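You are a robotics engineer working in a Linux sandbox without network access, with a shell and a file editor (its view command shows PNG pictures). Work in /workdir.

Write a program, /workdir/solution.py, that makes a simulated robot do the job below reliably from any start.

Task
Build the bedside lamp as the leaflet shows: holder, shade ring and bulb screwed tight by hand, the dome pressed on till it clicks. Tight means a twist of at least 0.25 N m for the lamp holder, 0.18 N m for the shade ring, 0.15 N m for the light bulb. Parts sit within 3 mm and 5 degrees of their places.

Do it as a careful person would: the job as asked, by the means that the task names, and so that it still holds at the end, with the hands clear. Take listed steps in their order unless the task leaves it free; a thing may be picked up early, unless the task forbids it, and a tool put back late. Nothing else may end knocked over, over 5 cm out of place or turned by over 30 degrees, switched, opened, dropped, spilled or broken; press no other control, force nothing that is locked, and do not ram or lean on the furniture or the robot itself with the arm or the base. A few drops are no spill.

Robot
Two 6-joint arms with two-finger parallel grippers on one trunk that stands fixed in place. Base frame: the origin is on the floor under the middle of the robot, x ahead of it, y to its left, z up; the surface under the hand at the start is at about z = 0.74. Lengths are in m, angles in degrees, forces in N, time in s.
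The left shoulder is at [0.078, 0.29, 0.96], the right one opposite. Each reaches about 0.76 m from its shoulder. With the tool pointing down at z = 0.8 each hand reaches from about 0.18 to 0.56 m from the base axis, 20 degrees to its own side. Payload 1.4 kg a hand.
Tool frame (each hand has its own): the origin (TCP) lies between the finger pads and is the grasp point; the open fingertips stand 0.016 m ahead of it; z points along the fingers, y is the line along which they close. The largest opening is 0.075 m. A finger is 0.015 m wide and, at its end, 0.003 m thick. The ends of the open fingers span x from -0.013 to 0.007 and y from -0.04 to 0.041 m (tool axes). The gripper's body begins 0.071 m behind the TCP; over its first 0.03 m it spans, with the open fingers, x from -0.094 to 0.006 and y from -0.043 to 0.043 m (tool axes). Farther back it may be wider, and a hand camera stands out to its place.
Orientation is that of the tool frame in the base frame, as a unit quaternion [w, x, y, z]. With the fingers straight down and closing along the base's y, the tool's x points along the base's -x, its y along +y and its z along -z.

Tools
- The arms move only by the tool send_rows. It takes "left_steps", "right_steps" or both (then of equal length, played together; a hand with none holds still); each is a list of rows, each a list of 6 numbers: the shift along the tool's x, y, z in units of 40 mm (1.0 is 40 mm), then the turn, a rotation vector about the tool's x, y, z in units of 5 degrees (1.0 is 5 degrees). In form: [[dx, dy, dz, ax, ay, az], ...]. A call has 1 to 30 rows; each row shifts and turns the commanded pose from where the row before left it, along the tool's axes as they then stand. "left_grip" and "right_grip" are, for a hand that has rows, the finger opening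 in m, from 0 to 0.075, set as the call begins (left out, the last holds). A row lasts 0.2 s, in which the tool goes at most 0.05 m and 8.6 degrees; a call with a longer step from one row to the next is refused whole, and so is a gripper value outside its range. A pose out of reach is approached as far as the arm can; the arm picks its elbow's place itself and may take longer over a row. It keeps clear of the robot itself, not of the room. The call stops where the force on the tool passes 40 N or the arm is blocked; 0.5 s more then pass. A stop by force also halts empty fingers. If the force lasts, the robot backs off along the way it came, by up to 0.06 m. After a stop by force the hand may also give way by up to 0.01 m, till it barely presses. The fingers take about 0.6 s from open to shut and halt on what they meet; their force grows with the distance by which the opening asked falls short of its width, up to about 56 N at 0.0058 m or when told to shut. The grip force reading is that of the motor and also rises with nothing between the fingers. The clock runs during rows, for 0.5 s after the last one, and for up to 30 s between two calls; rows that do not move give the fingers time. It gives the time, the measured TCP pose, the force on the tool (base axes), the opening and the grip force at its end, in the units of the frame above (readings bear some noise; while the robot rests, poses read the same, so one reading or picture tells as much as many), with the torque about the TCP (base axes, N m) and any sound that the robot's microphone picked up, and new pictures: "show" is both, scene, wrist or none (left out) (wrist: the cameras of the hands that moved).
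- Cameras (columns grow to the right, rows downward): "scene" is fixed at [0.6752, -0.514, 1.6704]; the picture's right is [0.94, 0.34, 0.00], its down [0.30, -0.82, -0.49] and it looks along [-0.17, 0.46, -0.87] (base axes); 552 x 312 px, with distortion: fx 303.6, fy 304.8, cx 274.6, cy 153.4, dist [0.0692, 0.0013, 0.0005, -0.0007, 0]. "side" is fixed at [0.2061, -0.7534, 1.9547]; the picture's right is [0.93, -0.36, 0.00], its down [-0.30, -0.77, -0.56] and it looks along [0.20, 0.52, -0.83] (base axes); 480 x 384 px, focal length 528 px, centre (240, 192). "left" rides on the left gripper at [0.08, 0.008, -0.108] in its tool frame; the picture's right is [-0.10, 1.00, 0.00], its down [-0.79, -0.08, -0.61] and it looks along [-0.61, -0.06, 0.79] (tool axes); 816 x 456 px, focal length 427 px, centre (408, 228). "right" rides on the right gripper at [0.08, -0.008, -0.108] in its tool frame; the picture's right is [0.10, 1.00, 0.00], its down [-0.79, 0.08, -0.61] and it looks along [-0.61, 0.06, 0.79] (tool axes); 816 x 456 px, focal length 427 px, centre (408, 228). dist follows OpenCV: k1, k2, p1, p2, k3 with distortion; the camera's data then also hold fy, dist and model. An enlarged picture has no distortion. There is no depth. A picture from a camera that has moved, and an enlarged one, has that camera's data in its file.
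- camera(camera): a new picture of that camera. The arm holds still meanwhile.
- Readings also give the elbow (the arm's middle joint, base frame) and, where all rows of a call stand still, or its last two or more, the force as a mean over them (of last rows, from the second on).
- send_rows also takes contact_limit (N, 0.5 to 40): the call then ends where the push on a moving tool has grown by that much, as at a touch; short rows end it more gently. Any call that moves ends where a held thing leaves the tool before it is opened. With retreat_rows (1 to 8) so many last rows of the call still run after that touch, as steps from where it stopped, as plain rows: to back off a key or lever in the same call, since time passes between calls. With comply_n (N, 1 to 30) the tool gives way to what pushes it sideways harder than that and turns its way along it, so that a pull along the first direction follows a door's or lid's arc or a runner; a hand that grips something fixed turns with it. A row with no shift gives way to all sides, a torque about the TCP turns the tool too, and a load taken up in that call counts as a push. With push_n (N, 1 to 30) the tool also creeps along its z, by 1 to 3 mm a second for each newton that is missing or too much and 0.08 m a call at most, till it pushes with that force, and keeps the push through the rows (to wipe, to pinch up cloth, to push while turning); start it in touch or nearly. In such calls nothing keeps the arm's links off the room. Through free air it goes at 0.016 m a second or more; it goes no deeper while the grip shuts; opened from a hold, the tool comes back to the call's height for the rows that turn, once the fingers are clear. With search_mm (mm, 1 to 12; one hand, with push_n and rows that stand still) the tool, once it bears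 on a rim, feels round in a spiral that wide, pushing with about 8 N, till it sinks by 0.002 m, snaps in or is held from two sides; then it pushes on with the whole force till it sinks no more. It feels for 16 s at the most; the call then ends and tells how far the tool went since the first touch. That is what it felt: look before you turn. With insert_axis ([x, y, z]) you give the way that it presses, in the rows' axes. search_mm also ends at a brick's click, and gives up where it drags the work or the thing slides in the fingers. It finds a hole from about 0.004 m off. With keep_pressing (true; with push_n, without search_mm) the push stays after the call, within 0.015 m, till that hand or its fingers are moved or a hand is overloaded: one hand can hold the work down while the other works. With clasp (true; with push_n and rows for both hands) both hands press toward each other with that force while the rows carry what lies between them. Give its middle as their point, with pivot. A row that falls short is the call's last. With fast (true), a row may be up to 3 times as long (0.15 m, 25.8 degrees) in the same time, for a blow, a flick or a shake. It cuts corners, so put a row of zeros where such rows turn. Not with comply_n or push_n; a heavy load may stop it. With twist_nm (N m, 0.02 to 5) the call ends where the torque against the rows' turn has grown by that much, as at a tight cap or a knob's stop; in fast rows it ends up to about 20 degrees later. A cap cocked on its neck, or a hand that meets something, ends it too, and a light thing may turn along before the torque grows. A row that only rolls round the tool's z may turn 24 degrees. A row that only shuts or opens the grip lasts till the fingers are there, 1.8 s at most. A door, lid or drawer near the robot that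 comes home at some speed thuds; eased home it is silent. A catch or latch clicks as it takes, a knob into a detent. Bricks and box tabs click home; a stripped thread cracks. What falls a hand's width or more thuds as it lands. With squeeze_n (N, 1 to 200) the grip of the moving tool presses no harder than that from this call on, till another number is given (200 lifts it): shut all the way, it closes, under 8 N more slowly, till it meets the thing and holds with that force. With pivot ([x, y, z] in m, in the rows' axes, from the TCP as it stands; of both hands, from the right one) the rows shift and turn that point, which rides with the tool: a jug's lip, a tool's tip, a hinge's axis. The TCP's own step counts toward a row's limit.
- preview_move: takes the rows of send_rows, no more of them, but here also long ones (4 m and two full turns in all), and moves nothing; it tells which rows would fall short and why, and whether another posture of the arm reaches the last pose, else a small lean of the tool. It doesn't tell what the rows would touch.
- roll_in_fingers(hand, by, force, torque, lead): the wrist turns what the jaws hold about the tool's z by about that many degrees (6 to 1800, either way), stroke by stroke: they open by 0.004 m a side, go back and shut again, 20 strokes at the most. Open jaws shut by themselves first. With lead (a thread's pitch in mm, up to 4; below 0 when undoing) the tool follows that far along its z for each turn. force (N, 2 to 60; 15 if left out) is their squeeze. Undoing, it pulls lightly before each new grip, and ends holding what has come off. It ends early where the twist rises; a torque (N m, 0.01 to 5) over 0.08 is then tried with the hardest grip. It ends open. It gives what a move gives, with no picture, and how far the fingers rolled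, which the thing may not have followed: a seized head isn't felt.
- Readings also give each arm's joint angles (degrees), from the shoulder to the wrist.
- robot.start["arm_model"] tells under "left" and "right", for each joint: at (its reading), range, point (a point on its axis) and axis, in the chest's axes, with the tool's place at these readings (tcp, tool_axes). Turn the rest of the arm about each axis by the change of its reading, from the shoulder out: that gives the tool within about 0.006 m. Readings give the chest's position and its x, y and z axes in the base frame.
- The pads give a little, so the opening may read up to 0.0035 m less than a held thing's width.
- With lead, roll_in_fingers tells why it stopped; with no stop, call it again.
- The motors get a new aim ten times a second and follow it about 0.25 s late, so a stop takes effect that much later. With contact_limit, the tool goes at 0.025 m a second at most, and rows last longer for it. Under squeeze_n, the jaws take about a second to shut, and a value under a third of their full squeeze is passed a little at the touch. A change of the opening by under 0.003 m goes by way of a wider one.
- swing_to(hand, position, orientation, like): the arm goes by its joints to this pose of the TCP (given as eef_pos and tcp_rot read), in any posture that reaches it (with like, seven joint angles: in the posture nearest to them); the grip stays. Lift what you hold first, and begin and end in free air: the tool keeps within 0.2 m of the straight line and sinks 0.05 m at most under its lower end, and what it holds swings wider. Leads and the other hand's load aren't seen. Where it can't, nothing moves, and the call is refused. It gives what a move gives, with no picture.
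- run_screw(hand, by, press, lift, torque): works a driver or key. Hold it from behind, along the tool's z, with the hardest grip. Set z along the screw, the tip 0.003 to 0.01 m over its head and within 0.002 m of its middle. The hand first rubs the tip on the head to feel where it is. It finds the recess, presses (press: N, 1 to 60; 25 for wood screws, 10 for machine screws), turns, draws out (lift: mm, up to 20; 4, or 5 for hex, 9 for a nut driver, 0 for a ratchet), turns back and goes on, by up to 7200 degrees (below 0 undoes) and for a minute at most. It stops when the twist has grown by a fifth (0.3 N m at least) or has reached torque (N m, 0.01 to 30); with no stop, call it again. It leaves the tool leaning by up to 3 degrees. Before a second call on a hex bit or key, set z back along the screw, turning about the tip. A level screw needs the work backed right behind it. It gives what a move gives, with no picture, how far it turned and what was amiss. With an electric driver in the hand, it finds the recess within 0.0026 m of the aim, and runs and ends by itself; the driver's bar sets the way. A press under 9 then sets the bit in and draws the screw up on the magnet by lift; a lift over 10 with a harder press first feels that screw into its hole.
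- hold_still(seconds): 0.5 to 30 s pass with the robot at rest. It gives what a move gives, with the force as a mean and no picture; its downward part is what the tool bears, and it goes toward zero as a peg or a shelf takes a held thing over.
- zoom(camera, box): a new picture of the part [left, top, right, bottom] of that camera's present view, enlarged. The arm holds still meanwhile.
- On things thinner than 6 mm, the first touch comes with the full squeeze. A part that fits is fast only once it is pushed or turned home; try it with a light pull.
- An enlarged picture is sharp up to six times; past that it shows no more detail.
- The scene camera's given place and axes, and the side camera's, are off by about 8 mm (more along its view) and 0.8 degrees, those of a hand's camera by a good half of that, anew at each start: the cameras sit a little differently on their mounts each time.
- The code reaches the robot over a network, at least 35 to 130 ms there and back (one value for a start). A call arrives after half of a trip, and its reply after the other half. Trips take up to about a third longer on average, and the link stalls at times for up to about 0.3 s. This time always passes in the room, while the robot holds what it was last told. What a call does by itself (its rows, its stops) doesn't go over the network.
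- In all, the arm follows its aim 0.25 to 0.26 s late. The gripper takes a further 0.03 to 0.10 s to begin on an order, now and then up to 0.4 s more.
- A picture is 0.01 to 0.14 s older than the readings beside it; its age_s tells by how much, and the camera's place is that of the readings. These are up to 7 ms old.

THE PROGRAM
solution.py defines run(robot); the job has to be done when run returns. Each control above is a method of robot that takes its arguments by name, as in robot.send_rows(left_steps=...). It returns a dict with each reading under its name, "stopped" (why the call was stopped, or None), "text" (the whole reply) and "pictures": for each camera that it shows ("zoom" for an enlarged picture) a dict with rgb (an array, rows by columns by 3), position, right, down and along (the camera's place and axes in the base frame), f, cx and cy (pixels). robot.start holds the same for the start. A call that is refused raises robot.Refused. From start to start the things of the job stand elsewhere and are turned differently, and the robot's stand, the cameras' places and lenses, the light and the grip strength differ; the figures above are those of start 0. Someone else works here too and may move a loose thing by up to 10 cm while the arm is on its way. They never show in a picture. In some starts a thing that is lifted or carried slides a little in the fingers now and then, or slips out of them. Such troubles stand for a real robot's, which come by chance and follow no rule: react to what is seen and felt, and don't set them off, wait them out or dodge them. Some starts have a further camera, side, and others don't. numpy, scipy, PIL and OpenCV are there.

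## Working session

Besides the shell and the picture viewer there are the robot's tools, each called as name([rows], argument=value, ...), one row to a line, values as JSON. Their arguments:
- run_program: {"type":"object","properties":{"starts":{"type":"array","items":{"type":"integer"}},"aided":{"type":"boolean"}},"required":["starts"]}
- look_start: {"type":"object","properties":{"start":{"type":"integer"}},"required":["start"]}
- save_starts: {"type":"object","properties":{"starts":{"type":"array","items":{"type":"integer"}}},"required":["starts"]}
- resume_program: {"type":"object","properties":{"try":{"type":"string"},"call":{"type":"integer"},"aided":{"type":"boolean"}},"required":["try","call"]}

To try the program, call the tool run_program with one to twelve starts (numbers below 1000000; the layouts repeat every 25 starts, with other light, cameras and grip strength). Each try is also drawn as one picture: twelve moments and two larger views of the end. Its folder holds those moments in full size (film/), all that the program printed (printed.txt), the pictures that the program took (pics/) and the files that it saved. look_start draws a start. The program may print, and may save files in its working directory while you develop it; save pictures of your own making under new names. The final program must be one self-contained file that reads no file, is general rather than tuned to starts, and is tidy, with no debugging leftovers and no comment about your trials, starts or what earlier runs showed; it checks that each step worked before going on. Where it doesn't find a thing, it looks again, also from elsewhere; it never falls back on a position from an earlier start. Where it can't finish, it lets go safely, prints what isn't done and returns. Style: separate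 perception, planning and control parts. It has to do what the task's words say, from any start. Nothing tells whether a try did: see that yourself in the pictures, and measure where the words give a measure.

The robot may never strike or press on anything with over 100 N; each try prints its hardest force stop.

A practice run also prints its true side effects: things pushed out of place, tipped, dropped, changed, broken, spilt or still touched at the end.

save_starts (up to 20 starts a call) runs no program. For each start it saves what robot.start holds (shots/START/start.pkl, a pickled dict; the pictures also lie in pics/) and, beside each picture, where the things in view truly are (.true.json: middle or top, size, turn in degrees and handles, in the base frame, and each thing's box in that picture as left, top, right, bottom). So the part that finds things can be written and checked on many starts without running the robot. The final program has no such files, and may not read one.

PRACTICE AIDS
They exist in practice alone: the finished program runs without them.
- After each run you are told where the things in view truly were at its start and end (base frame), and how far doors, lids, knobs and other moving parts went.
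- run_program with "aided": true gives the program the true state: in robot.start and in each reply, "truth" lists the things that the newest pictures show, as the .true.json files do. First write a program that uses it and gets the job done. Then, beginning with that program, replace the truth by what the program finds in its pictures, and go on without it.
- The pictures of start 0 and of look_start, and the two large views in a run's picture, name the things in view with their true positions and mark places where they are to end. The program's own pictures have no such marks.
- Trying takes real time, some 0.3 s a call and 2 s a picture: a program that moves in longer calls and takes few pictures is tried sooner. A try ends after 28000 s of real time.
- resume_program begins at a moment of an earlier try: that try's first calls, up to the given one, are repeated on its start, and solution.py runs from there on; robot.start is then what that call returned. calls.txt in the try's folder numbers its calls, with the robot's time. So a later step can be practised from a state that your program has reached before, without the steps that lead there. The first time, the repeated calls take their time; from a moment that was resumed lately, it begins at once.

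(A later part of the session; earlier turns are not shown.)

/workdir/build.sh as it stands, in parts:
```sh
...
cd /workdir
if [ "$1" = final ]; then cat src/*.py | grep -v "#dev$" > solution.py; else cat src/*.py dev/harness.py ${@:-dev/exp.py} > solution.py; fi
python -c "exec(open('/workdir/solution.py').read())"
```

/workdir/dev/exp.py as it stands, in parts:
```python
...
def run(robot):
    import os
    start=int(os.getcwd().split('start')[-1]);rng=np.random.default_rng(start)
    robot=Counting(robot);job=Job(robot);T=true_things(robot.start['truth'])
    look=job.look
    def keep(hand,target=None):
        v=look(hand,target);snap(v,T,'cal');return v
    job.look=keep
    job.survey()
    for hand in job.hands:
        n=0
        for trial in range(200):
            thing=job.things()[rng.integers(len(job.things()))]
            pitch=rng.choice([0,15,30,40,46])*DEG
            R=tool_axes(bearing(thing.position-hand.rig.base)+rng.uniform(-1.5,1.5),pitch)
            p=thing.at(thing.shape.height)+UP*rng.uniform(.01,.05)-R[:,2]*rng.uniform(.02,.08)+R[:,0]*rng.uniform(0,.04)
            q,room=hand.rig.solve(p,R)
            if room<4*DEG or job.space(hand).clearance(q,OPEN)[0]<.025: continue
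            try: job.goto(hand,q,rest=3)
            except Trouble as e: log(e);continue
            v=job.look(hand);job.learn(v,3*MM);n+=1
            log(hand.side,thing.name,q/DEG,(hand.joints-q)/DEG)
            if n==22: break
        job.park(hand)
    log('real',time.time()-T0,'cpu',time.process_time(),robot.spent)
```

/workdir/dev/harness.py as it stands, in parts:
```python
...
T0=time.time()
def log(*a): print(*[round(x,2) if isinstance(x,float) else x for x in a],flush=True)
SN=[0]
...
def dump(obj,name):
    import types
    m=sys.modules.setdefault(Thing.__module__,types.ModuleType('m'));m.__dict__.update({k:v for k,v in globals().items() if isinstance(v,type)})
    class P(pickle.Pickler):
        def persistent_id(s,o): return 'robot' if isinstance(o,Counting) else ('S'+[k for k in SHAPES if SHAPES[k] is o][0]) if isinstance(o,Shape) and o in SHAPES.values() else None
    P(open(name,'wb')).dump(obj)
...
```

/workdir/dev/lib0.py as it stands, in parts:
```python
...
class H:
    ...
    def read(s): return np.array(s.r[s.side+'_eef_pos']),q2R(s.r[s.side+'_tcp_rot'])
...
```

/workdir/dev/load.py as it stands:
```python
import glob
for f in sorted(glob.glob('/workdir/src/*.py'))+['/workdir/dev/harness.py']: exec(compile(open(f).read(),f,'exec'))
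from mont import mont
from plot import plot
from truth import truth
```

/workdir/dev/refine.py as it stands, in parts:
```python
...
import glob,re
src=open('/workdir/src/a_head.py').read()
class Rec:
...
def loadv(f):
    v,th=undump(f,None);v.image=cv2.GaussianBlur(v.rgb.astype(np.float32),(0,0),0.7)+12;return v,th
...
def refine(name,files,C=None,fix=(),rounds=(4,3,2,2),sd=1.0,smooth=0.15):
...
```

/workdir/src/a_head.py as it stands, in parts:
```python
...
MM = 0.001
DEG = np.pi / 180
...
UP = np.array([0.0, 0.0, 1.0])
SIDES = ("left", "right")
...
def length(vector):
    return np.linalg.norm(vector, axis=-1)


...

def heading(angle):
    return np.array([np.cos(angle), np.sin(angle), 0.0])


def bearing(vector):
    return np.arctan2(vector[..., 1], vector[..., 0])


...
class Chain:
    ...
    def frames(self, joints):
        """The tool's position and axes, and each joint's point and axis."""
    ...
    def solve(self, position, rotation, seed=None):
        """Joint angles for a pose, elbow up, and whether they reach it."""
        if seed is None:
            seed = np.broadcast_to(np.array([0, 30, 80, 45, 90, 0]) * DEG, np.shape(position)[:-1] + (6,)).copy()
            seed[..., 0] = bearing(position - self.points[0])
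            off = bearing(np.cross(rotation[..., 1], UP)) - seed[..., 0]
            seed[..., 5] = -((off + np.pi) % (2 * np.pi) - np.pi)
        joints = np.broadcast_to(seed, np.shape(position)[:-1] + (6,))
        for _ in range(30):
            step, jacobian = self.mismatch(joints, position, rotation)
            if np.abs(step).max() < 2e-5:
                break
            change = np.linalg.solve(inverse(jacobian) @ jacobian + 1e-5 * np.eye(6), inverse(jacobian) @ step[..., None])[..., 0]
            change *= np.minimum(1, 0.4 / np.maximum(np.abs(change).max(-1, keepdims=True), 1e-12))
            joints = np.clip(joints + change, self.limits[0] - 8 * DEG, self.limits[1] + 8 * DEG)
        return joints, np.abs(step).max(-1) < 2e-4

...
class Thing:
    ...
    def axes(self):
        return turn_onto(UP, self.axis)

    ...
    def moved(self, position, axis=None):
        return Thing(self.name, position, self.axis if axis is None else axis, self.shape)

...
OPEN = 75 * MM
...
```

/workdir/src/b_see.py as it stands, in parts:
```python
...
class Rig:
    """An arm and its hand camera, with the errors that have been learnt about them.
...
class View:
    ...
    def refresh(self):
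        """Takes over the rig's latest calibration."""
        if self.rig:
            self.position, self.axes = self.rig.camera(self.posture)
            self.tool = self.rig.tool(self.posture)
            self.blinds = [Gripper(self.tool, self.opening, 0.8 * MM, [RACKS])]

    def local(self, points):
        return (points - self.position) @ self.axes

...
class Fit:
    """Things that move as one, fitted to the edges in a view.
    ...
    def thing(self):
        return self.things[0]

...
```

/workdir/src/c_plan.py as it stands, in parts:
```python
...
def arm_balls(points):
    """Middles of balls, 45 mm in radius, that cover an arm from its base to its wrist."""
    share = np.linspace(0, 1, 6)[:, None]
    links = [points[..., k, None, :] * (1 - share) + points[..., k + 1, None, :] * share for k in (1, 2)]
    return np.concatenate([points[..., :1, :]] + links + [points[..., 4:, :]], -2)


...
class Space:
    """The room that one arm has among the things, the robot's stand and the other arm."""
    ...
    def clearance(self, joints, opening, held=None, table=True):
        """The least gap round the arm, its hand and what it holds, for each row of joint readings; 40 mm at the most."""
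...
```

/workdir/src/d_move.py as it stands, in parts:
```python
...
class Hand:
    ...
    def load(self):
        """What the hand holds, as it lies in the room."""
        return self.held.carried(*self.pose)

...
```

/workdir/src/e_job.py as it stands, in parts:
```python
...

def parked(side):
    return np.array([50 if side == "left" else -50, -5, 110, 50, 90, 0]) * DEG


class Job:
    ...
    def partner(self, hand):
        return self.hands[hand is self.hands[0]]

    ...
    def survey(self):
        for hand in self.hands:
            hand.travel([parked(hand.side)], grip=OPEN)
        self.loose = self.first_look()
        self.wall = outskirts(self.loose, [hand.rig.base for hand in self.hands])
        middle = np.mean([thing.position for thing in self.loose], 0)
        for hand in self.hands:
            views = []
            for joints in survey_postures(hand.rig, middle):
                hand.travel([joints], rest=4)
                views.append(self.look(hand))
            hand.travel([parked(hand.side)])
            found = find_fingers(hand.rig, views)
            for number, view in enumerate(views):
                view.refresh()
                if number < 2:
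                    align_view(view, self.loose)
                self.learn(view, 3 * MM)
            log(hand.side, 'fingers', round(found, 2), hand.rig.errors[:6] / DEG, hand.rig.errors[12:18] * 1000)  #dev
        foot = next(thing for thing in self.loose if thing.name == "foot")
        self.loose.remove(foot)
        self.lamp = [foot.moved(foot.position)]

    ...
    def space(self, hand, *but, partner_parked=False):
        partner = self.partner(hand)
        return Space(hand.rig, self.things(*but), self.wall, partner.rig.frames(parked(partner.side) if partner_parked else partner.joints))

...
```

run_program(starts=[5,18,24,12,3,7], aided=true)

```text
start 5: the program ran to its end; ended at 356 s after 131 calls; force stops 0; side effects: none; picture: runs/036_start5/film.png
truly, at the start (base frame, m): lamp foot middle [0.459, -0.064, 0.811], turned -32.0 degrees; foot cover middle [0.46, 0.13, 0.757], turned 94.0 degrees; brass collar middle [0.724, 0.156, 0.745], turned -14.0 degrees; wooden sleeve middle [0.641, 0.241, 0.76], turned 117.0 degrees; green bead middle [0.658, -0.093, 0.752], turned 37.0 degrees; brass collar middle [0.596, 0.03, 0.745], turned 162.0 degrees; dark spacer middle [0.469, 0.261, 0.745], turned -170.0 degrees; lamp shade middle [0.649, -0.265, 0.76], turned 83.0 degrees; lamp holder middle [0.377, -0.224, 0.762], turned -83.0 degrees; shade ring middle [0.452, -0.328, 0.748], turned 16.0 degrees; light bulb middle [0.484, -0.204, 0.783], turned -99.0 degrees; opal dome middle [0.466, -0.506, 0.778], turned 38.0 degrees; bulb stand middle [0.484, -0.204, 0.751], turned -99.0 degrees
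truly, at the end (base frame, m): lamp foot middle [0.459, -0.064, 0.811], turned -32.0 degrees; foot cover middle [0.46, 0.13, 0.757], turned 94.0 degrees; brass collar middle [0.724, 0.156, 0.745], turned -14.0 degrees; wooden sleeve middle [0.681, 0.284, 0.76], turned 117.0 degrees; green bead middle [0.658, -0.093, 0.752], turned 37.0 degrees; brass collar middle [0.596, 0.03, 0.745], turned 162.0 degrees; dark spacer middle [0.469, 0.261, 0.745], turned -170.0 degrees; lamp shade middle [0.649, -0.265, 0.76], turned 83.0 degrees; lamp holder middle [0.377, -0.224, 0.762], turned -83.0 degrees; shade ring middle [0.452, -0.328, 0.748], turned 16.0 degrees; light bulb middle [0.484, -0.204, 0.783], turned -99.0 degrees; opal dome middle [0.466, -0.506, 0.778], turned 38.0 degrees; bulb stand middle [0.484, -0.204, 0.751], turned -99.0 degrees
46.   47.8  81.8  88.3 -16.3] [ 0.2 -0.7  0.2  0.6  0.   0.1]
  TEXT 238.5 right hand out of reach, approached as far as the arm can: row 11 (row 11: the arm would meet the other arm; short by 0.007 m and 1.0 degrees)
RECOUNT right [-1.   0.  -5.4  9.2  1.2  0.3]
  TEXT 239.3 right hand out of reach, approached as far as the arm can: row 1 (row 1: the arm would meet the other arm; short by 0.006 m and 1.0 degrees)
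RECOUNT right [-1.   0.  -5.3  7.9  1.1  0.1]
  TEXT 240.2 right hand out of reach, approached as far as the arm can: row 1 (row 1: the arm would meet the other arm; short by 0.005 m and 1.0 degrees)
RECOUNT right [-1.   0.  -5.3  7.9  1.   0.1]
right cover [ 45.   48.7  73.2  25.1  78.3 -19.3] [-1.   0.  -5.3  7.9  1.   0.1]
RECOUNT right [-0.4  2.  -0.6  0.2  0.4 -0.4]
right foot [ 34.3   1.7 114.8  19.4  94.7   6.2] [ 0.4  0.4 -0.5  0.2  0.1  0.2]
right bulb [ 13.6   6.  130.5  -1.   89.9   0.3] [-0.4  0.4  0.2 -0.1 -0.  -0. ]
right holder [ 18.1  22.4 112.1  40.9  88.2 -37.9] [ 0.3 -0.   0.5  0.4 -0.1  0.2]
right foot [ 22.3  -1.5 127.4   6.5  69.9 -20.4] [ 0.4 -1.  -0.  -0.2  0.2 -0.2]
right ring [  7.8   5.8 141.4  -4.1 113.   31.8] [-0.4  0.8 -0.1 -0.2 -0.1 -0.5]
right ring [ -3.4  28.6  98.4  48.4  88.  -68.5] [-0.4  0.1  0.3  0.2 -0.   0.7]
right ring [ -3.2  30.8  98.1  46.5  88.1 -53.2] [ 0.2 -0.2  0.3 -1.2 -0.  -0.4]
right foot [32.3 10.4 99.5 35.6 90.5  2.4] [ 0.4  0.1 -0.7  0.9  0.2  0.3]
right dome [-31.3  40.4  61.5  73.5  88.   63.1] [-0.4 -0.3  0.8  0.3  0.2  0.1]
right bulb [  8.2  32.2  83.   58.2  73.1 -84. ] [ 0.4  0.3 -0.2 -1.  -0.4  0.3]
right bulb [ 16.7  -0.7 131.5   5.4  96.6   8.6] [ 0.4 -0.5 -0.7  0.9  0.1 -0.2]
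right bulb [ 14.4  40.7  70.9  63.9  88.  -29. ] [-0.4  0.5  0.7 -0.1 -0.4 -0.2]
right stand [  0.6  15.5 116.5  23.5  65.  -48.9] [-0.4 -0.2 -0.3 -0.6  0.1 -0.2]
right bulb [ 23.9  32.3  87.7  54.  118.   85.3] [ 0.4  0.5 -0.1  0.7 -0.1  0.1]
right bulb [14.4 22.1 90.8 48.8 94.2 21.7] [-0.4 -0.2  0.  -0.6 -0.1  0.1]
right shade [  8.1  36.4  92.    9.6 103.2  17.1] [-0.3 -0.3  0.7 -0.6  0.3 -0.2]
right stand [12.5 37.  81.2 57.2 88.1  3.2] [ 0.4  0.5 -0.5  0.6 -0.1  0.3]
right bulb [ 25.4  25.2  99.4  39.1 126.6  69.7] [ 0.3 -0.3 -0.3 -0.1 -0.3 -0.3]
RECOUNT right [-0.3 -0.5  1.  -1.8  0.8  0. ]
RECOUNT right [ 0.2  0.3 -0.4  1.9 -0.1 -0.1]
right shade [ -7.2  55.8  58.5  37.6  47.3 -58.1] [-0.3  0.2  0.6 -0.8 -0.1  0. ]
real 308.33 cpu 55.0 {'send_rows': array([ 75. , 166.9]), 'camera': array([56. , 43.1])}

start 18: the program ran to its end; ended at 397 s after 148 calls; force stops 0; side effects: none; picture: runs/036_start18/film.png
truly, at the start (base frame, m): lamp foot middle [0.459, 0.172, 0.811], turned 165.0 degrees; foot cover middle [0.467, -0.055, 0.757], turned -159.0 degrees; brass collar middle [0.308, 0.157, 0.745], turned 153.0 degrees; wooden sleeve middle [0.585, 0.059, 0.76], turned -72.0 degrees; green bead middle [0.735, 0.109, 0.752], turned 76.0 degrees; brass collar middle [0.577, 0.214, 0.745], turned -57.0 degrees; dark spacer middle [0.628, 0.293, 0.745], turned 168.0 degrees; lamp shade middle [0.626, -0.358, 0.76], turned -25.0 degrees; lamp holder middle [0.384, -0.189, 0.762], turned 64.0 degrees; shade ring middle [0.534, -0.2, 0.748], turned -41.0 degrees; light bulb middle [0.382, -0.323, 0.783], turned -83.0 degrees; opal dome middle [0.435, -0.457, 0.778], turned 9.0 degrees; bulb stand middle [0.382, -0.323, 0.751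], turned -83.0 degrees
truly, at the end (base frame, m): lamp foot middle [0.459, 0.172, 0.811], turned 165.0 degrees; foot cover middle [0.467, -0.055, 0.757], turned -159.0 degrees; brass collar middle [0.308, 0.157, 0.745], turned 153.0 degrees; wooden sleeve middle [0.585, 0.059, 0.76], turned -72.0 degrees; green bead middle [0.735, 0.109, 0.752], turned 76.0 degrees; brass collar middle [0.577, 0.214, 0.745], turned -57.0 degrees; dark spacer middle [0.628, 0.293, 0.745], turned 168.0 degrees; lamp shade middle [0.626, -0.358, 0.76], turned -25.0 degrees; lamp holder middle [0.384, -0.189, 0.762], turned 64.0 degrees; shade ring middle [0.534, -0.2, 0.748], turned -41.0 degrees; light bulb middle [0.382, -0.323, 0.783], turned -83.0 degrees; opal dome middle [0.435, -0.457, 0.778], turned 9.0 degrees; bulb stand middle [0.382, -0.323, 0.751], turned -83.0 degrees
.  -0.4  0.1 -0.1]
RECOUNT right [ 0.2 -0.2  1.5 -0.4 -0.  -0.1]
RECOUNT right [-0.3  0.8 -1.2  0.7 -0.   0. ]
RECOUNT right [ 0.   0.   0.6 -1.3 -0.  -0.1]
right ring [ 13.9  60.2  45.6  75.   91.5 -39. ] [ 0.   0.   0.6 -1.3 -0.  -0.1]
right bulb [ -6.2  18.9 110.   51.9  91.6  62.4] [-0.  -0.8 -0.5  0.8  0.6  0.2]
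right cover [ 35.9  20.6 122.7  -1.4 101.8  13. ] [ 0.1  0.4  0.5 -0.1 -0.2 -0.2]
RECOUNT right [-0.1 -0.2 -0.2  0.5  0.1  0. ]
right holder [ 13.5  17.7 113.1  45.3  77.3 -71.1] [ 0.3  0.2  0.  -0.5 -0.3  0. ]
right bulb [ -1.2  12.2 109.8  54.1 105.8  71.8] [-0.2 -0.6  0.2  0.5 -0.   0. ]
right ring [ 22.4  30.2 105.8  15.  119.7  40.3] [-0.1  0.6 -0.5  0.1  0.1 -0.1]
RECOUNT right [ 0.2  0.4 -1.2  1.2  0.2 -0.1]
right cover [ 34.1  62.8  44.4  73.6  91.6 -36.6] [-0.2  0.2  0.7 -0.9 -0.2  0.1]
right bulb [ 10.3  17.  108.9  58.8 121.3  98.5] [ 0.  -0.1 -0.2 -0.4 -0.1  0.2]
RECOUNT right [-0.2  0.2  0.1 -0.3  0.   0. ]
right ring [  0.6  40.5  79.9  50.7  63.  -69.6] [ 0.1  0.   0.   0.6 -0.3 -0.2]
right sleeve [ 25.8  61.8  49.6  39.7  63.3 -38.8] [ 0.3 -0.1 -0.6  0.4  0.1  0.1]
right bulb [ -6.1  15.2 106.8  58.6  91.3  75.8] [-0.2 -0.4  0.5 -0.3  0.2 -0.2]
right shade [-15.2  42.9  83.1  24.9  63.3 -38.7] [-0.2  0.2  0.2 -0.4 -0.1  0.3]
right bulb [ -5.4   0.3 122.6  43.1  88.1 -11.6] [ 0.  -0.3 -0.4  0.2 -0.2 -0.1]
right cover [ 45.   23.4 114.8   9.2 125.2  40.9] [ 0.3  0.   0.7 -0.2 -0.1 -0.1]
right bulb [ -3.4   2.8 113.5  49.4  91.7   1.8] [-0.4 -0.3 -0.1  0.2  0.1 -0.4]
right sleeve [ 28.4  61.9  53.5  31.5  68.5 -29.5] [ 0.5 -0.1  0.5 -1.   0.3  0.4]
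right ring [ 10.5  46.   80.3  41.3  83.7 -29.2] [-0.2  0.6 -0.8  1.  -0.1 -0.3]
right ring [ 15.4  41.7  74.1  53.6 101.4  42.2] [ 0.   0.1  0.1 -0.  -0.1 -0. ]
right bulb [ -4.1  15.2 103.1  62.2  91.3  17.7] [ 0.2 -0.2 -0.3  0.3  0.2  0.3]
RECOUNT right [-0.2 -1.  -0.1  0.1 -0.2 -0.4]
RECOUNT right [ 0.   1.5  0.3 -0.4  0.  -0.1]
RECOUNT right [-0.3 -1.2 -0.1  0.3 -0.1  0.3]
right bulb [  3.2 -18.4 147.5  13.  103.3  15.2] [-0.3 -1.2 -0.1  0.3 -0.1  0.3]
RECOUNT right [ 0.1  1.8 -2.9  1.8 -0.1 -0.2]
RECOUNT right [-0.3  1.1 -3.8  1.3  0.  -0.1]
RECOUNT right [ 0.1  0.2  2.1  0.1 -0.1  0.1]
right foot [ 41.5  63.9  20.1  67.7  62.3 -40.8] [ 0.1  0.2  2.1  0.1 -0.1  0.1]
right cover [ 17.5  50.8  72.7  56.3  45.3 -88.5] [-0.   0.2 -0.  -1.  -0.2  0.1]
RECOUNT right [-0.7 -0.5  1.3 -0.2 -0.9  0. ]
real 286.41 cpu 51.37 {'send_rows': array([ 92. , 170.9]), 'camera': array([56. , 40.4])}

start 24: the program ran to its end; ended at 329 s after 123 calls; force stops 0; side effects: none; picture: runs/036_start24/film.png
truly, at the start (base frame, m): lamp foot middle [0.422, -0.104, 0.811], turned -120.0 degrees; foot cover middle [0.674, 0.262, 0.757], turned 55.0 degrees; brass collar middle [0.617, -0.044, 0.745], turned -141.0 degrees; wooden sleeve middle [0.593, -0.12, 0.76], turned 1.0 degrees; green bead middle [0.428, 0.098, 0.752], turned 151.0 degrees; brass collar middle [0.615, 0.069, 0.745], turned 34.0 degrees; dark spacer middle [0.505, 0.182, 0.745], turned 176.0 degrees; lamp shade middle [0.677, -0.348, 0.76], turned -94.0 degrees; lamp holder middle [0.404, -0.255, 0.762], turned -14.0 degrees; shade ring middle [0.52, -0.269, 0.748], turned -36.0 degrees; light bulb middle [0.441, -0.465, 0.759], turned 49.0 degrees; opal dome middle [0.523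, -0.521, 0.778], turned -97.0 degrees; bulb stand middle [0.397, -0.399, 0.751], turned -87.0 degrees
truly, at the end (base frame, m): lamp foot middle [0.422, -0.104, 0.811], turned -120.0 degrees; foot cover middle [0.674, 0.262, 0.757], turned 55.0 degrees; brass collar middle [0.617, -0.044, 0.745], turned -141.0 degrees; wooden sleeve middle [0.593, -0.12, 0.76], turned 1.0 degrees; green bead middle [0.428, 0.098, 0.752], turned 151.0 degrees; brass collar middle [0.615, 0.069, 0.745], turned 34.0 degrees; lamp shade middle [0.677, -0.348, 0.76], turned -94.0 degrees; lamp holder middle [0.404, -0.255, 0.762], turned -14.0 degrees; shade ring middle [0.52, -0.269, 0.748], turned -36.0 degrees; light bulb middle [0.441, -0.465, 0.759], turned 49.0 degrees; opal dome middle [0.523, -0.521, 0.778], turned -97.0 degrees; bulb stand middle [0.397, -0.399, 0.751], turned -87.0 degrees
2  77.2  55.1  89.  -42.2] [ 0.3 -0.1 -0.5  1.2  0.3  0.6]
left spacer [ 10.4  18.4 126.3  -4.   78.6 -14.5] [-0.1 -0.6  0.3 -0.7 -0.  -0.3]
left bead [ 47.2  37.8  97.7  44.  129.   87.9] [ 0.2  0.4 -0.1  0.5 -0.3 -0.3]
left foot [49.6 30.2 80.  39.8 93.6  6. ] [ 0.2  0.5 -0.6 -0.1  0.1  0.3]
left cover [ 10.7  59.6  56.6  33.2 116.7  36.6] [-0.4 -0.2 -0.  -0.4 -0.2 -0.2]
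left collar [ 11.   53.9  74.8  19.8  53.2 -46.1] [ 0.3 -0.1 -0.2  0.3  0.6  0.3]
left collar [32.  53.1 75.9 10.5 90.2 -0.5] [ 0.3  0.1  1.1 -1.  -0.3 -0.2]
left foot [ 61.   35.3  68.2  53.1 122.8  50.7] [ 0.3 -0.3 -0.5  0.6  0.1 -0. ]
right spacer [ 43.   62.3  50.4  27.2  67.8 -27.5] [ 0.2  0.8 -0.   0.1 -0.1 -0.2]
right holder [ 10.4  22.8 108.   43.8  88.7 -33.3] [-0.5 -0.2  0.1 -0.4 -0.2 -0.3]
right holder [ 21.4   1.4 143.9   0.8 118.1  41.8] [ 0.2 -0.4 -0.1  0.1 -0.2 -0. ]
right foot [ 18.1   8.1 105.   43.4  64.2 -51.8] [-0.5  0.5  0.9  0.1  0.3  0.1]
right bulb [-39.1  16.1 113.6  32.7  49.8 -71.7] [-0.   0.4 -0.5 -0.3  0.   0.1]
right ring [ -7.9  33.5 100.7  28.7  60.4 -67.4] [ 0.5 -0.6  0.5 -0.6  0.   0.4]
right dome [-41.5  39.9  83.4  38.6  49.9 -71. ] [-0.6  0.6 -1.   0.5  0.  -0.5]
right dome [-27.1  45.2  62.   52.7  92.3  14.5] [ 0.5 -0.5  0.9  0.1 -0.2  0.1]
right holder [  5.4  11.1 121.2  29.6  79.9 -34. ] [ 0.3  0.2 -1.   0.2  0.  -0.2]
right holder [ 17.8   4.  132.4  18.9 111.9  48.7] [ 0.1 -0.3  0.3 -0.3 -0.4  0.2]
right collar [ 32.9  57.1  60.1  29.5 118.3  42.9] [-0.4  0.3 -0.3  0.7 -0.1  0. ]
right foot [ 11.3  -9.6 127.8  21.6  55.8 -38.6] [-0.5 -0.5  0.2 -0.4  0.3 -0.4]
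right holder [  2.6  20.7 103.2  50.4  88.3  42. ] [-0.1  0.8  0.3  0.3  0.1 -0. ]
right holder [ 26.8  25.4 109.8  52.3 132.7 108. ] [ 0.4  0.1 -0.1  0.1 -0.5  0.5]
right stand [  0.8  11.9 128.2  24.8 127.3  74.5] [-0.6 -0.9 -0.1 -0.2  0.5 -0.3]
right dome [-37.2  25.3 108.9   2.7  59.2 -33. ] [ 0.2  0.4  0.3 -0.2  0.2  0.3]
right bulb [-32.4   4.1 135.5   0.1  66.9 -28.4] [ 0.3 -0.  -0.5  0.  -0.1 -0.3]
right ring [  3.6  42.7  76.1  55.6  88.2 -22.3] [ 0.5  0.2  0.4  0.4 -0.1  0.3]
right sleeve [  6.1  51.8  62.6  45.1  44.1 -69.7] [ 0.   0.1 -0.1 -0.4  0.3 -0.1]
right foot [28.4 30.7 64.5 79.2 88.2 29.8] [ 0.1 -0.5  0.4 -0.  -0.2  0.3]
right dome [-34.6  42.9  65.4  54.7  60.2 -67.7] [-0.3  0.2 -0.1 -0.4  0.2 -0.3]
right stand [-14.7   9.2 125.3  27.2  96.2  31. ] [ 0.5  0.1 -0.8  0.1 -0.1  0.1]
real 262.12 cpu 47.31 {'send_rows': array([ 67. , 148.9]), 'camera': array([56. , 41.9])}

start 12: the program ran to its end; ended at 362 s after 128 calls; force stops 0; side effects: none; picture: runs/036_start12/film.png
truly, at the start (base frame, m): lamp foot middle [0.501, -0.183, 0.811], turned 108.0 degrees; foot cover middle [0.367, 0.0, 0.757], turned -109.0 degrees; brass collar middle [0.313, 0.173, 0.745], turned -75.0 degrees; wooden sleeve middle [0.524, -0.002, 0.76], turned 44.0 degrees; green bead middle [0.622, -0.1, 0.752], turned 52.0 degrees; brass collar middle [0.451, 0.158, 0.745], turned 85.0 degrees; dark spacer middle [0.602, 0.13, 0.745], turned -96.0 degrees; lamp shade middle [0.655, -0.389, 0.76], turned 4.0 degrees; lamp holder middle [0.337, -0.131, 0.762], turned -85.0 degrees; shade ring middle [0.479, -0.374, 0.748], turned 3.0 degrees; light bulb middle [0.365, -0.366, 0.778], turned 30.0 degrees; opal dome middle [0.424, -0.54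, 0.778], turned -75.0 degrees; bulb stand middle [0.394, -0.332, 0.751], turned -99.0 degrees
truly, at the end (base frame, m): lamp foot middle [0.501, -0.183, 0.811], turned 108.0 degrees; foot cover middle [0.367, 0.0, 0.757], turned -109.0 degrees; brass collar middle [0.313, 0.173, 0.745], turned -75.0 degrees; wooden sleeve middle [0.524, -0.002, 0.76], turned 44.0 degrees; green bead middle [0.622, -0.1, 0.752], turned 52.0 degrees; brass collar middle [0.451, 0.158, 0.745], turned 85.0 degrees; dark spacer middle [0.602, 0.13, 0.745], turned -96.0 degrees; lamp shade middle [0.655, -0.389, 0.76], turned 4.0 degrees; lamp holder middle [0.337, -0.131, 0.762], turned -85.0 degrees; shade ring middle [0.479, -0.374, 0.748], turned 3.0 degrees; light bulb middle [0.365, -0.366, 0.778], turned 30.0 degrees; opal dome middle [0.424, -0.54, 0.778], turned -75.0 degrees; bulb stand middle [0.394, -0.332, 0.751], turned -99.0 degrees
lar [22.  33.9 93.7 45.7 90.7 -6.5] [ 0.1  0.2 -0.3  0.5  0.3  0.2]
left holder [ 48.6  27.5 112.1  -2.   59.6 -37.1] [ 0.1 -0.1  0.  -0.7  0.2 -0.2]
left cover [43.9 37.  78.3 57.8 90.7 55.2] [-0.2  0.1 -0.   0.8 -0.2 -0. ]
left sleeve [ 46.5  53.4  57.1  54.3 119.6  71.8] [ 0.2 -0.2  0.4 -1.3 -0.2  0.3]
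left holder [ 51.1  31.4  88.6  32.9  68.1 -47.7] [ 0.1  0.1 -0.2 -0.   0.3 -0.1]
left collar [ 12.1  13.4 131.5  -3.7  65.1 -36.3] [-0.2 -0.5  0.   0.3 -0.3 -0.1]
left cover [ 49.8  31.5  97.4  35.  102.6  50.5] [ 0.1  0.7 -0.3  0.6  0.   0. ]
left sleeve [ 26.1  41.1  87.1  17.2  60.6 -45.3] [-0.1 -0.2  0.  -0.9  0.   0.2]
right spacer [ 35.9  62.8  57.4  18.5  80.1 -10.7] [ 0.3  0.2  0.8  0.4 -0.2  0. ]
right ring [-10.4  30.3 100.2  32.1  90.2   3. ] [-0.4  0.1 -0.1 -0.8  0.1  0.2]
right dome [-37.4  27.6  85.6  53.5  78.9 -43.5] [-0.4  0.1  0.1  0.7 -0.3 -0.3]
right sleeve [34.8 62.1 39.1 64.  98.3 37.4] [ 0.6  0.4 -0.6  0.5  0.2 -0. ]
right dome [-31.8   5.  135.   -8.6  95.9   7.5] [-0.4 -0.7  0.2 -0.4 -0.3  0.1]
right holder [ 31.8  14.6 110.   52.5  89.3   5.6] [ 0.3  0.6  0.5  0.  -0.  -0.1]
right stand [ 10.9  24.  113.   46.9 118.6 104.6] [-0.3  0.3 -0.1 -0.6 -0.1 -0. ]
right foot [ -4.1  23.9  90.4  51.5  44.5 -73. ] [-0.2 -0.3  0.5  0.1  0.5  0.3]
right ring [ -9.   31.3 104.7  27.4  95.5  24.6] [-0.2  0.2 -0.5 -0.1 -0.2 -0. ]
right dome [-51.3  20.3 105.2  36.1  52.  -64.5] [-0.2 -0.1 -0.1  0.1  0.1 -0.3]
right foot [ 22.1  11.8 107.3  23.1 110.2  27.8] [ 0.4 -0.2 -0.5  0.6 -0.1  0.1]
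right shade [ -3.3  54.8  62.1  27.8 114.2  34.3] [-0.5  0.   0.7 -0.7 -0.1  0.2]
right dome [-34.7  30.8  93.9  37.5  88.2  -3.4] [-0.2  0.1 -0.6  0.2 -0.1 -0. ]
right bulb [-11.9   9.1 105.5  62.5  89.4 -30.9] [ 0.2 -0.3  0.1 -0.1  0.  -0.2]
right foot [  1.6  13.2 112.3  20.   54.1 -42.1] [ 0.5  0.3 -0.1  0.2  0.4 -0.1]
right ring [ -6.2  31.8  95.8  43.3 103.   65.7] [-0.2  0.3  0.4 -0.1 -0.1  0.2]
right dome [-19.7  28.6  92.7  50.3 118.9  79.8] [-0.4 -0.4  0.4 -0.2 -0.4  0. ]
right ring [ -9.6  40.   86.2  51.   89.4 -40.1] [ 0.3  0.3 -0.5  0.5  0.2  0.1]
right dome [-34.   37.1  74.   66.1  89.4 -63.8] [-0.4  0.5 -0.1 -0.  -0.2 -0.1]
right sleeve [31.8 31.9 99.4  6.1 85.3 -3.9] [ 0.5  0.2  0.3 -0.5  0.  -0.1]
right dome [-17.7  22.  104.2  35.  133.1  68.3] [-0.5 -0.3 -0.5 -0.2 -0.6  0.1]
right sleeve [35.4 51.4 55.4 56.8 95.8 25.7] [ 0.3 -0.2  0.3  0.1  0.5  0. ]
real 307.35 cpu 57.02 {'send_rows': array([ 72. , 163.3]), 'camera': array([56. , 43.9])}

start 3: the program ran to its end; ended at 366 s after 135 calls; force stops 0; side effects: none; picture: runs/036_start3/film.png
truly, at the start (base frame, m): lamp foot middle [0.528, -0.125, 0.811], turned 144.0 degrees; foot cover middle [0.33, -0.024, 0.757], turned 19.0 degrees; brass collar middle [0.51, 0.252, 0.745], turned 152.0 degrees; wooden sleeve middle [0.325, 0.221, 0.76], turned 167.0 degrees; green bead middle [0.445, 0.136, 0.752], turned 41.0 degrees; brass collar middle [0.338, 0.137, 0.745], turned 44.0 degrees; dark spacer middle [0.494, 0.06, 0.745], turned 16.0 degrees; lamp shade middle [0.543, -0.347, 0.76], turned -44.0 degrees; lamp holder middle [0.373, -0.212, 0.762], turned 107.0 degrees; shade ring middle [0.372, -0.291, 0.748], turned -83.0 degrees; light bulb middle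 [0.242, -0.205, 0.778], turned -94.0 degrees; opal dome middle [0.331, -0.458, 0.778], turned -65.0 degrees; bulb stand middle [0.295, -0.27, 0.751], turned -90.0 degrees
truly, at the end (base frame, m): lamp foot middle [0.528, -0.125, 0.811], turned 144.0 degrees; foot cover middle [0.33, -0.024, 0.757], turned 19.0 degrees; brass collar middle [0.51, 0.252, 0.745], turned 152.0 degrees; wooden sleeve middle [0.325, 0.221, 0.76], turned 167.0 degrees; green bead middle [0.445, 0.136, 0.752], turned 41.0 degrees; brass collar middle [0.338, 0.137, 0.745], turned 44.0 degrees; dark spacer middle [0.494, 0.06, 0.745], turned 16.0 degrees; lamp shade middle [0.543, -0.347, 0.76], turned -44.0 degrees; lamp holder middle [0.373, -0.212, 0.762], turned 107.0 degrees; shade ring middle [0.372, -0.291, 0.748], turned -83.0 degrees; light bulb middle [0.242, -0.205, 0.778], turned -94.0 degrees; opal dome middle [0.331, -0.458, 0.778], turned -65.0 degrees; bulb stand middle [0.295, -0.27, 0.751], turned -90.0 degrees
5]
left sleeve [ -6.8  -1.4 146.   21.7  46.  -79. ] [-0.1 -0.7 -0.4 -0.1 -0.2 -0.2]
RECOUNT left [ 0.5 -1.1  0.7  0.3  0.7 -0.1]
right ring [  4.2  18.3 112.7  50.3  88.  -58.1] [-0.   1.   0.3  0.6 -0.3 -0.2]
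right cover [ 35.7  33.   99.   50.1  58.  -89.7] [ 0.1 -0.   0.1 -0.9  0.2 -0.1]
right foot [ 12.4  32.1  68.   59.9  66.2 -41.8] [-0.2 -0.5  0.5  0.5 -0.1  0.2]
right holder [ 19.5  11.8 125.9  33.   98.3  46.1] [ 0.2 -0.3 -0.5 -0.3  0.1  0.1]
right dome [-19.8 -10.6 138.4  29.  105.5  35.3] [-0.1 -0.7 -0.2  0.3  0.  -0.1]
right holder [ 26.7   0.4 132.   29.9 111.2  50.5] [ 0.   1.5  0.3  0.1 -0.2 -0. ]
right dome [ -53.2   21.2  114.    55.6   42.5 -101.7] [ 0.  -0.  -0.3  0.1  0.7  0.1]
right cover [ 42.5  24.9 100.5  47.1  75.8 -51.7] [ 0.3 -0.1  0.2 -0.3 -0.4 -0.1]
right holder [ 21.3  15.7 124.9  32.9 100.8  60.2] [-0.2 -0.5 -0.3  0.   0.1 -0.2]
right dome [-13.8  12.5 124.7  38.5 127.5  82.9] [-0.6 -0.8  0.3  0.3 -0.5 -0.2]
right shade [-6.3 65.5 39.2 76.6 87.9 -1.3] [0.6 0.2 0.7 0.1 0.5 0.3]
right shade [ -4.9  52.8  54.8  70.  102.4  77.1] [ 0.3  0.8 -0.8 -0.4 -0.2 -0.1]
right holder [ 15.1  24.8 113.7  42.8  87.8 -22.5] [ 0.2 -0.6  0.3 -0.3 -0.   0.1]
right holder [  8.8   7.8 120.5  42.8  76.7 -45.6] [-0.4 -0.1 -0.4  0.8 -0.1 -0.2]
right holder [ -8.5  14.1 129.4  30.6  42.3 -78.4] [-0.2  0.7  0.3 -0.5  0.4  0.1]
right holder [ 10.4  19.1 111.5  50.7  87.8  83.2] [ 0.2  0.1  0.1  0.5 -0.1 -0.1]
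right shade [-6.5 68.3 33.5 79.4 87.8  1.7] [-0.3 -0.6  0.4 -0.1  0.2 -0. ]
right holder [  1.6  -0.5 130.6  32.3  64.1 -48.2] [ 0.3 -0.4 -0.6 -0.  -0.3 -0.1]
  TEXT 341.5 right hand out of reach, approached as far as the arm can: row 19 (row 19: the arm would meet the other arm; short by 0.004 m and 0.0 degrees)
RECOUNT right [-0.1 -0.4  1.2  0.1 -0.4 -0.5]
  TEXT 342.6 right hand out of reach, approached as far as the arm can: row 2 (row 2: the arm would meet the other arm; short by 0.01 m and 2.0 degrees)
RECOUNT right [-0.1 -0.4  1.1  0.3 -0.3 -0.3]
RECOUNT right [-0.1 -0.3  1.1  0.3 -0.3 -0.3]
right spacer [38.7 73.4 25.2 67.8 87.4 -0. ] [-0.1 -0.3  1.1  0.3 -0.3 -0.3]
RECOUNT right [-0.2 -0.4 -0.9  1.7  1.   0.2]
right ring [  0.4  20.1 106.3  54.8  87.8   1. ] [ 0.1  0.4 -0.1  0.2 -0.  -0.2]
right ring [  0.4  19.4 114.8  47.1  87.8   2.1] [-0.4 -0.4  0.   0.1 -0.  -0.2]
right foot [ 13.6  20.5  92.3  32.4  69.3 -22.2] [ 0.4  0.3  0.1  0.2 -0.2  0.2]
real 305.14 cpu 57.79 {'send_rows': array([ 79. , 161.7]), 'camera': array([56. , 43.4])}

start 7: the program ran to its end; ended at 360 s after 132 calls; force stops 0; side effects: none; picture: runs/036_start7/film.png
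truly, at the start (base frame, m): lamp foot middle [0.59, 0.002, 0.811], turned 100.0 degrees; foot cover middle [0.429, 0.046, 0.757], turned -8.0 degrees; brass collar middle [0.544, 0.126, 0.745], turned 81.0 degrees; wooden sleeve middle [0.328, 0.246, 0.76], turned 162.0 degrees; green bead middle [0.597, 0.334, 0.752], turned -123.0 degrees; brass collar middle [0.512, 0.409, 0.745], turned 152.0 degrees; dark spacer middle [0.312, 0.067, 0.745], turned -148.0 degrees; lamp shade middle [0.625, -0.197, 0.76], turned -32.0 degrees; lamp holder middle [0.419, -0.138, 0.762], turned 64.0 degrees; shade ring middle [0.456, -0.227, 0.748], turned -126.0 degrees; light bulb middle [0.322, -0.16, 0.778], turned 69.0 degrees; opal dome middle [0.365, -0.361, 0.778], turned -12.0 degrees; bulb stand middle [0.345, -0.22, 0.751], turned -90.0 degrees
truly, at the end (base frame, m): lamp foot middle [0.59, 0.002, 0.811], turned 100.0 degrees; foot cover middle [0.429, 0.046, 0.757], turned -8.0 degrees; brass collar middle [0.544, 0.126, 0.745], turned 81.0 degrees; wooden sleeve middle [0.328, 0.246, 0.76], turned 162.0 degrees; green bead middle [0.597, 0.334, 0.752], turned -123.0 degrees; brass collar middle [0.512, 0.409, 0.745], turned 152.0 degrees; dark spacer middle [0.312, 0.067, 0.745], turned -148.0 degrees; lamp shade middle [0.625, -0.197, 0.76], turned -32.0 degrees; lamp holder middle [0.419, -0.138, 0.762], turned 64.0 degrees; shade ring middle [0.456, -0.227, 0.748], turned -126.0 degrees; light bulb middle [0.322, -0.16, 0.778], turned 69.0 degrees; opal dome middle [0.365, -0.361, 0.778], turned -12.0 degrees; bulb stand middle [0.345, -0.22, 0.751], turned -90.0 degrees
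lb [ 63.1  64.7  26.9  75.3 102.5  42.8] [ 0.4  0.3  0.5 -0.  -0.2  0.2]
left collar [ 20.2  51.1  62.1  51.3  83.3 -35.9] [-0.4  0.5 -0.4 -0.3  0.3 -0.2]
left sleeve [ 10.    8.6 129.   39.5  91.5  55.1] [-0.2 -0.8 -0.5  0.1  0.4 -0.4]
left collar [-14.5  48.1  66.6  62.4  91.5  38.7] [-0.3  0.6 -0.   0.4 -0.1  0.3]
left cover [ 50.9  29.4 103.3  30.1 129.2  63.7] [ 0.4 -0.4  0.5 -0.6 -0.6 -0. ]
left cover [ 44.4  27.4 103.4  27.7 115.5  46.8] [-0.4  0.1  0.1  0.2  0.1  0. ]
right ring [ 13.3  11.7 149.  -23.4  95.9   4.3] [ 0.2  1.2 -0.1  0.2 -0.7  0.1]
right ring [ 9.5 46.1 71.9 65.  89.9  6. ] [-0.2 -0.1 -0.3  0.7 -0.1  0.1]
right dome [  2.8   0.1 126.3  41.2 116.   56.6] [-0.1 -0.8 -0.1 -0.8 -0.2  0.1]
right bulb [ 10.9  -5.8 133.9  38.4  64.4 -57. ] [ 0.2 -0.3  0.  -0.3  0.5  0. ]
right dome [-17.5   8.5 114.6  53.7  76.2 -66.6] [-0.1  1.   0.6  0.3 -0.1 -0.3]
right stand [ 13.8  18.1 111.8  53.2  89.8  16.2] [ 0.2  0.3 -0.4 -0.4 -0.1 -0.1]
right dome [-14.6  16.3 103.8  63.   89.8  57.1] [-0.4 -0.9  0.2  0.4  0.3  0.1]
right shade [ 25.5  60.   48.   58.7 133.4  65.3] [ 0.4 -0.1  0.7 -0.7 -0.5  0.2]
right stand [ -13.3   20.3  122.    50.7   44.6 -105.5] [-0.1  0.1 -0.9 -0.1  0.8  0.4]
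right dome [-17.9 -20.  146.6  18.1  77.8 -16.2] [-0.2 -0.4 -0.1  0.5 -0.1 -0.3]
right holder [21.4 38.4 74.9 69.7 89.8 29.8] [ 0.2  0.6  0.7  0.2 -0.2  0. ]
right dome [ -6.3   5.8 118.7  47.8 100.3  42.1] [-0.2 -0.3 -0.6 -0.2 -0.1  0. ]
right holder [ 11.6  28.5 109.6  34.8  61.5 -70.7] [ 0.2  0.6  0.2 -0.3  0.3  0. ]
right stand [ 10.7   7.  125.8  40.3  78.6 -49.3] [-0.2 -0.7  0.1 -0.5 -0.   0.2]
right holder [ 38.3  20.9 117.8  25.  125.5  57.4] [ 0.2  0.7  0.   0.  -0.2 -0.1]
right cover [ 45.2  31.4 114.2  -7.9  98.1   6.6] [ 0.2 -0.1  0.1  0.2  0.1  0.2]
right dome [ -8.   11.3 122.4  38.2  99.9  39.8] [-0.1 -0.5 -0.3  0.4  0.1 -0.1]
right holder [ 37.8  30.2  96.4  54.8 119.8  85.1] [ 0.1  0.5  0.1  0.4 -0.1 -0.1]
right dome [ 18.7  21.1 109.8  66.4 134.1 108.5] [-0.5 -0.6 -0.1 -0.3 -0.1 -0.6]
right cover [ 32.9  60.4  43.6  77.7  59.9 -88.7] [ 0.3  0.4 -0.2  0.7  0.4  0.3]
right holder [ 12.4  15.7 115.1  33.8  65.7 -52.3] [-0.1 -0.3  0.1 -0.8  0.   0.2]
right bulb [ 31.8  14.9 110.1  57.9  89.8 -56.8] [ 0.1 -0.2  0.3  0.4 -0.1  0.1]
RECOUNT right [-0.2 -0.1  0.3 -0.4  1.3  0.1]
RECOUNT right [ 0.4  1.1  0.1  0.1 -0.9 -0. ]
RECOUNT right [-0.3 -1.2 -0.2  0.  -0.2  0. ]
real 308.6 cpu 53.63 {'send_rows': array([ 76. , 168.6]), 'camera': array([56. , 43.7])}
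```

```bash
cd /workdir && python - <<'E'
p='dev/harness.py';s=open(p).read()
s=s.replace("def log(*a): print(*[round(x,2) if isinstance(x,float) else x for x in a],flush=True)","""import os
LOGF=open('log.txt','w') if '/runs/' in os.getcwd() else sys.stdout
def log(*a): print(*[round(x,2) if isinstance(x,float) else x for x in a],flush=True,file=LOGF)""")
open(p,'w').write(s)
p='src/a_head.py';s=open(p).read()
s=s.replace('''            seed[..., 0] = bearing(position - self.points[0])
            off = bearing(np.cross(rotation[..., 1], UP)) - seed[..., 0]
            seed[..., 5] = -((off + np.pi) % (2 * np.pi) - np.pi)
''','''            way, handed = bearing(position - self.points[0]), np.sign(self.axes[0, 2])
            seed[..., 0] = handed * way
            seed[..., 5] = handed * wrap(way - bearing(np.cross(rotation[..., 1], UP)))
''')
s=s.replace('''def heading(angle):''','''def wrap(angle):
    return (angle + np.pi) % (2 * np.pi) - np.pi


def heading(angle):''')
open(p,'w').write(s)
p='src/e_job.py';s=open(p).read()
s=s.replace('''def parked(side):
    return np.array([50 if side == "left" else -50, -5, 110, 50, 90, 0]) * DEG
''','''PARKED = np.array([-50, -5, 110, 50, 90, 0]) * DEG
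''').replace("parked(hand.side)","PARKED").replace("parked(partner.side)","PARKED")
open(p,'w').write(s)
E
cat > dev/t4.py <<'E'
exec(open('/workdir/dev/refine.py').read())
st=pickle.load(open('shots/5/start.pkl','rb'))
L,R=Rig(st,'left'),Rig(st,'right')
print(L.chain.axes.round(2).tolist(),R.chain.axes.round(2).tolist())
for q in ([44,48.7,67.9,33,79.3,-19],[43.7,38.9,90,6.2,88.8,-0.8],[38.6,73.1,26.3,68,87,0]):
    q=np.array(q)*DEG;fl=L.frames(np.array([50,-5,110,50,90,0])*DEG);fr=R.frames(q)
    S=Space(R,[],np.zeros((0,3)),fl)
    print(fl[0]*1000,fr[0]*1000,S.clearance(q,OPEN,table=False)*1000,length(arm_balls(fl[2])[:,None]-arm_balls(fr[2])).min()*1000);print(fl[2]*1000,fr[2]*1000,fl[0]+fl[1]@L.eye)
E
python dev/t4.py
```

```text
[[0.0, 0.0, -1.0], [0.31, 0.95, 0.0], [0.31, 0.95, 0.0], [0.31, 0.95, 0.0], [0.95, -0.31, 0.01], [-0.01, -0.01, 1.0]] [[0.0, 0.0, 1.0], [0.54, 0.84, 0.0], [0.54, 0.84, 0.0], [0.54, 0.84, 0.0], [-0.84, 0.54, 0.01], [-0.01, -0.0, -1.0]]
[259.6  61.8 981.3] [443.8  93.9 850.1] [36.1] 136.99032448667828
[[  59.9  299.9  919.2]
 [  72.7  284.5  960.1]
 [  58.   302.2 1223.1]
 [ 220.1  109.  1217.6]
 [ 263.1   57.7 1167.3]
 [ 249.8   73.7 1118.5]] [[  59.9 -300.1  919.2]
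 [  74.3 -286.2  960.1]
 [ 217.  -148.4 1134.3]
 [ 393.9   22.4 1078.3]
 [ 445.4   72.1 1034.4]
 [ 428.9   65.2  984.5]] [0.2 0.2 1. ]
[259.6  61.8 981.3] [457.5  83.7 857.1] [40.] 146.8342441269988
[[  59.9  299.9  919.2]
 [  72.7  284.5  960.1]
 [  58.   302.2 1223.1]
 [ 220.1  109.  1217.6]
 [ 263.1   57.7 1167.3]
 [ 249.8   73.7 1118.5]] [[  59.9 -300.1  919.2]
 [  74.3 -286.3  960.1]
 [ 194.2 -171.7 1165.5]
 [ 359.3  -14.  1058.4]
 [ 417.4   41.4 1033.8]
 [ 414.6   39.8  980.9]] [0.2 0.2 1. ]
[259.6  61.8 981.3] [471.4  39.5 812.1] [40.] 188.9681354943602
[[  59.9  299.9  919.2]
 [  72.7  284.5  960.1]
 [  58.   302.2 1223.1]
 [ 220.1  109.  1217.6]
 [ 263.1   57.7 1167.3]
 [ 249.8   73.7 1118.5]] [[  59.9 -300.1  919.2]
 [  75.5 -287.6  960.1]
 [ 272.9 -130.  1036.8]
 [ 469.5   26.9 1056. ]
 [ 512.3   60.9  992.3]
 [ 487.    43.1  949.4]] [0.2 0.2 1. ]
```

```bash
cd /workdir && cat > dev/cal1.py <<'E'
exec(open('/workdir/dev/refine.py').read())
# gather sightings with truth positions, using the run's own last calibration for a start
out={}
for d in sorted(glob.glob('runs/036_start*')):
    files=sorted(glob.glob(d+'/v*_cal.pkl'));views=[loadv(f) for f in files]
    T=views[0][1]
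    for side in SIDES:
        vs=[v for v,_ in views if v.rig.side==side];rig=vs[-1].rig
        for v in vs: v.rig=rig;v.refresh()
        # frame shift between truth and the run's frame: search
        best=None
        sh=np.zeros(3)
        for it in range(2):
            ds=[]
            for v in vs[2:12]:
                for t in T:
                    f=Fit(v,[t.moved(t.position+sh)],[(6,2)[it]*MM]*2+[1*MM],[o for o in T if o is not t])
                    if f.count>40 and f.support>.6: ds.append(f.thing.position-t.position)
            sh=np.median(ds,0)*[1,1,0]
        S=[]
        for k,v in enumerate(vs):
            TT=[t.moved(t.position+sh) for t in T]
            for t,t0 in zip(TT,T):
                f=Fit(v,[t],3*MM,[o for o in TT if o is not t],1*DEG if t.name in('foot','cover','shade','dome') else 1e-5)
                if f.count>25 and f.support>.55:
                    S.append((k,t.name,t0.middle,v.posture,v.local(f.thing.middle),v.axes.T@f.covariance@v.axes,t.shape.radius,f.support))
        rig.errors[12:15]-=sh
        out[d[9:],side]=(rig,S);print(d,side,sh*1000,len(S),flush=True)
dump(out,'dev/cal.pkl')
E
OMP_NUM_THREADS=1 python dev/cal1.py
```

```text
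runs/036_start12 left [-7.  -0.9  0. ] 176
runs/036_start12 right [-7.3 -2.3  0. ] 156
runs/036_start18 left [-1.9 -0.3  0. ] 193
runs/036_start18 right [-2.8 -2.2 -0. ] 162
runs/036_start24 left [-4.3 -1.2 -0. ] 170
runs/036_start24 right [-4.9 -2.4  0. ] 182
runs/036_start3 left [-2.4 -1.1  0. ] 176
runs/036_start3 right [-3. -3.  0.] 170
runs/036_start5 left [-3.7  0.4 -0. ] 171
runs/036_start5 right [-3.8  0.1  0. ] 187
runs/036_start7 left [ 0.1 -0.5 -0. ] 136
runs/036_start7 right [ 0.2 -1.4 -0. ] 189
```

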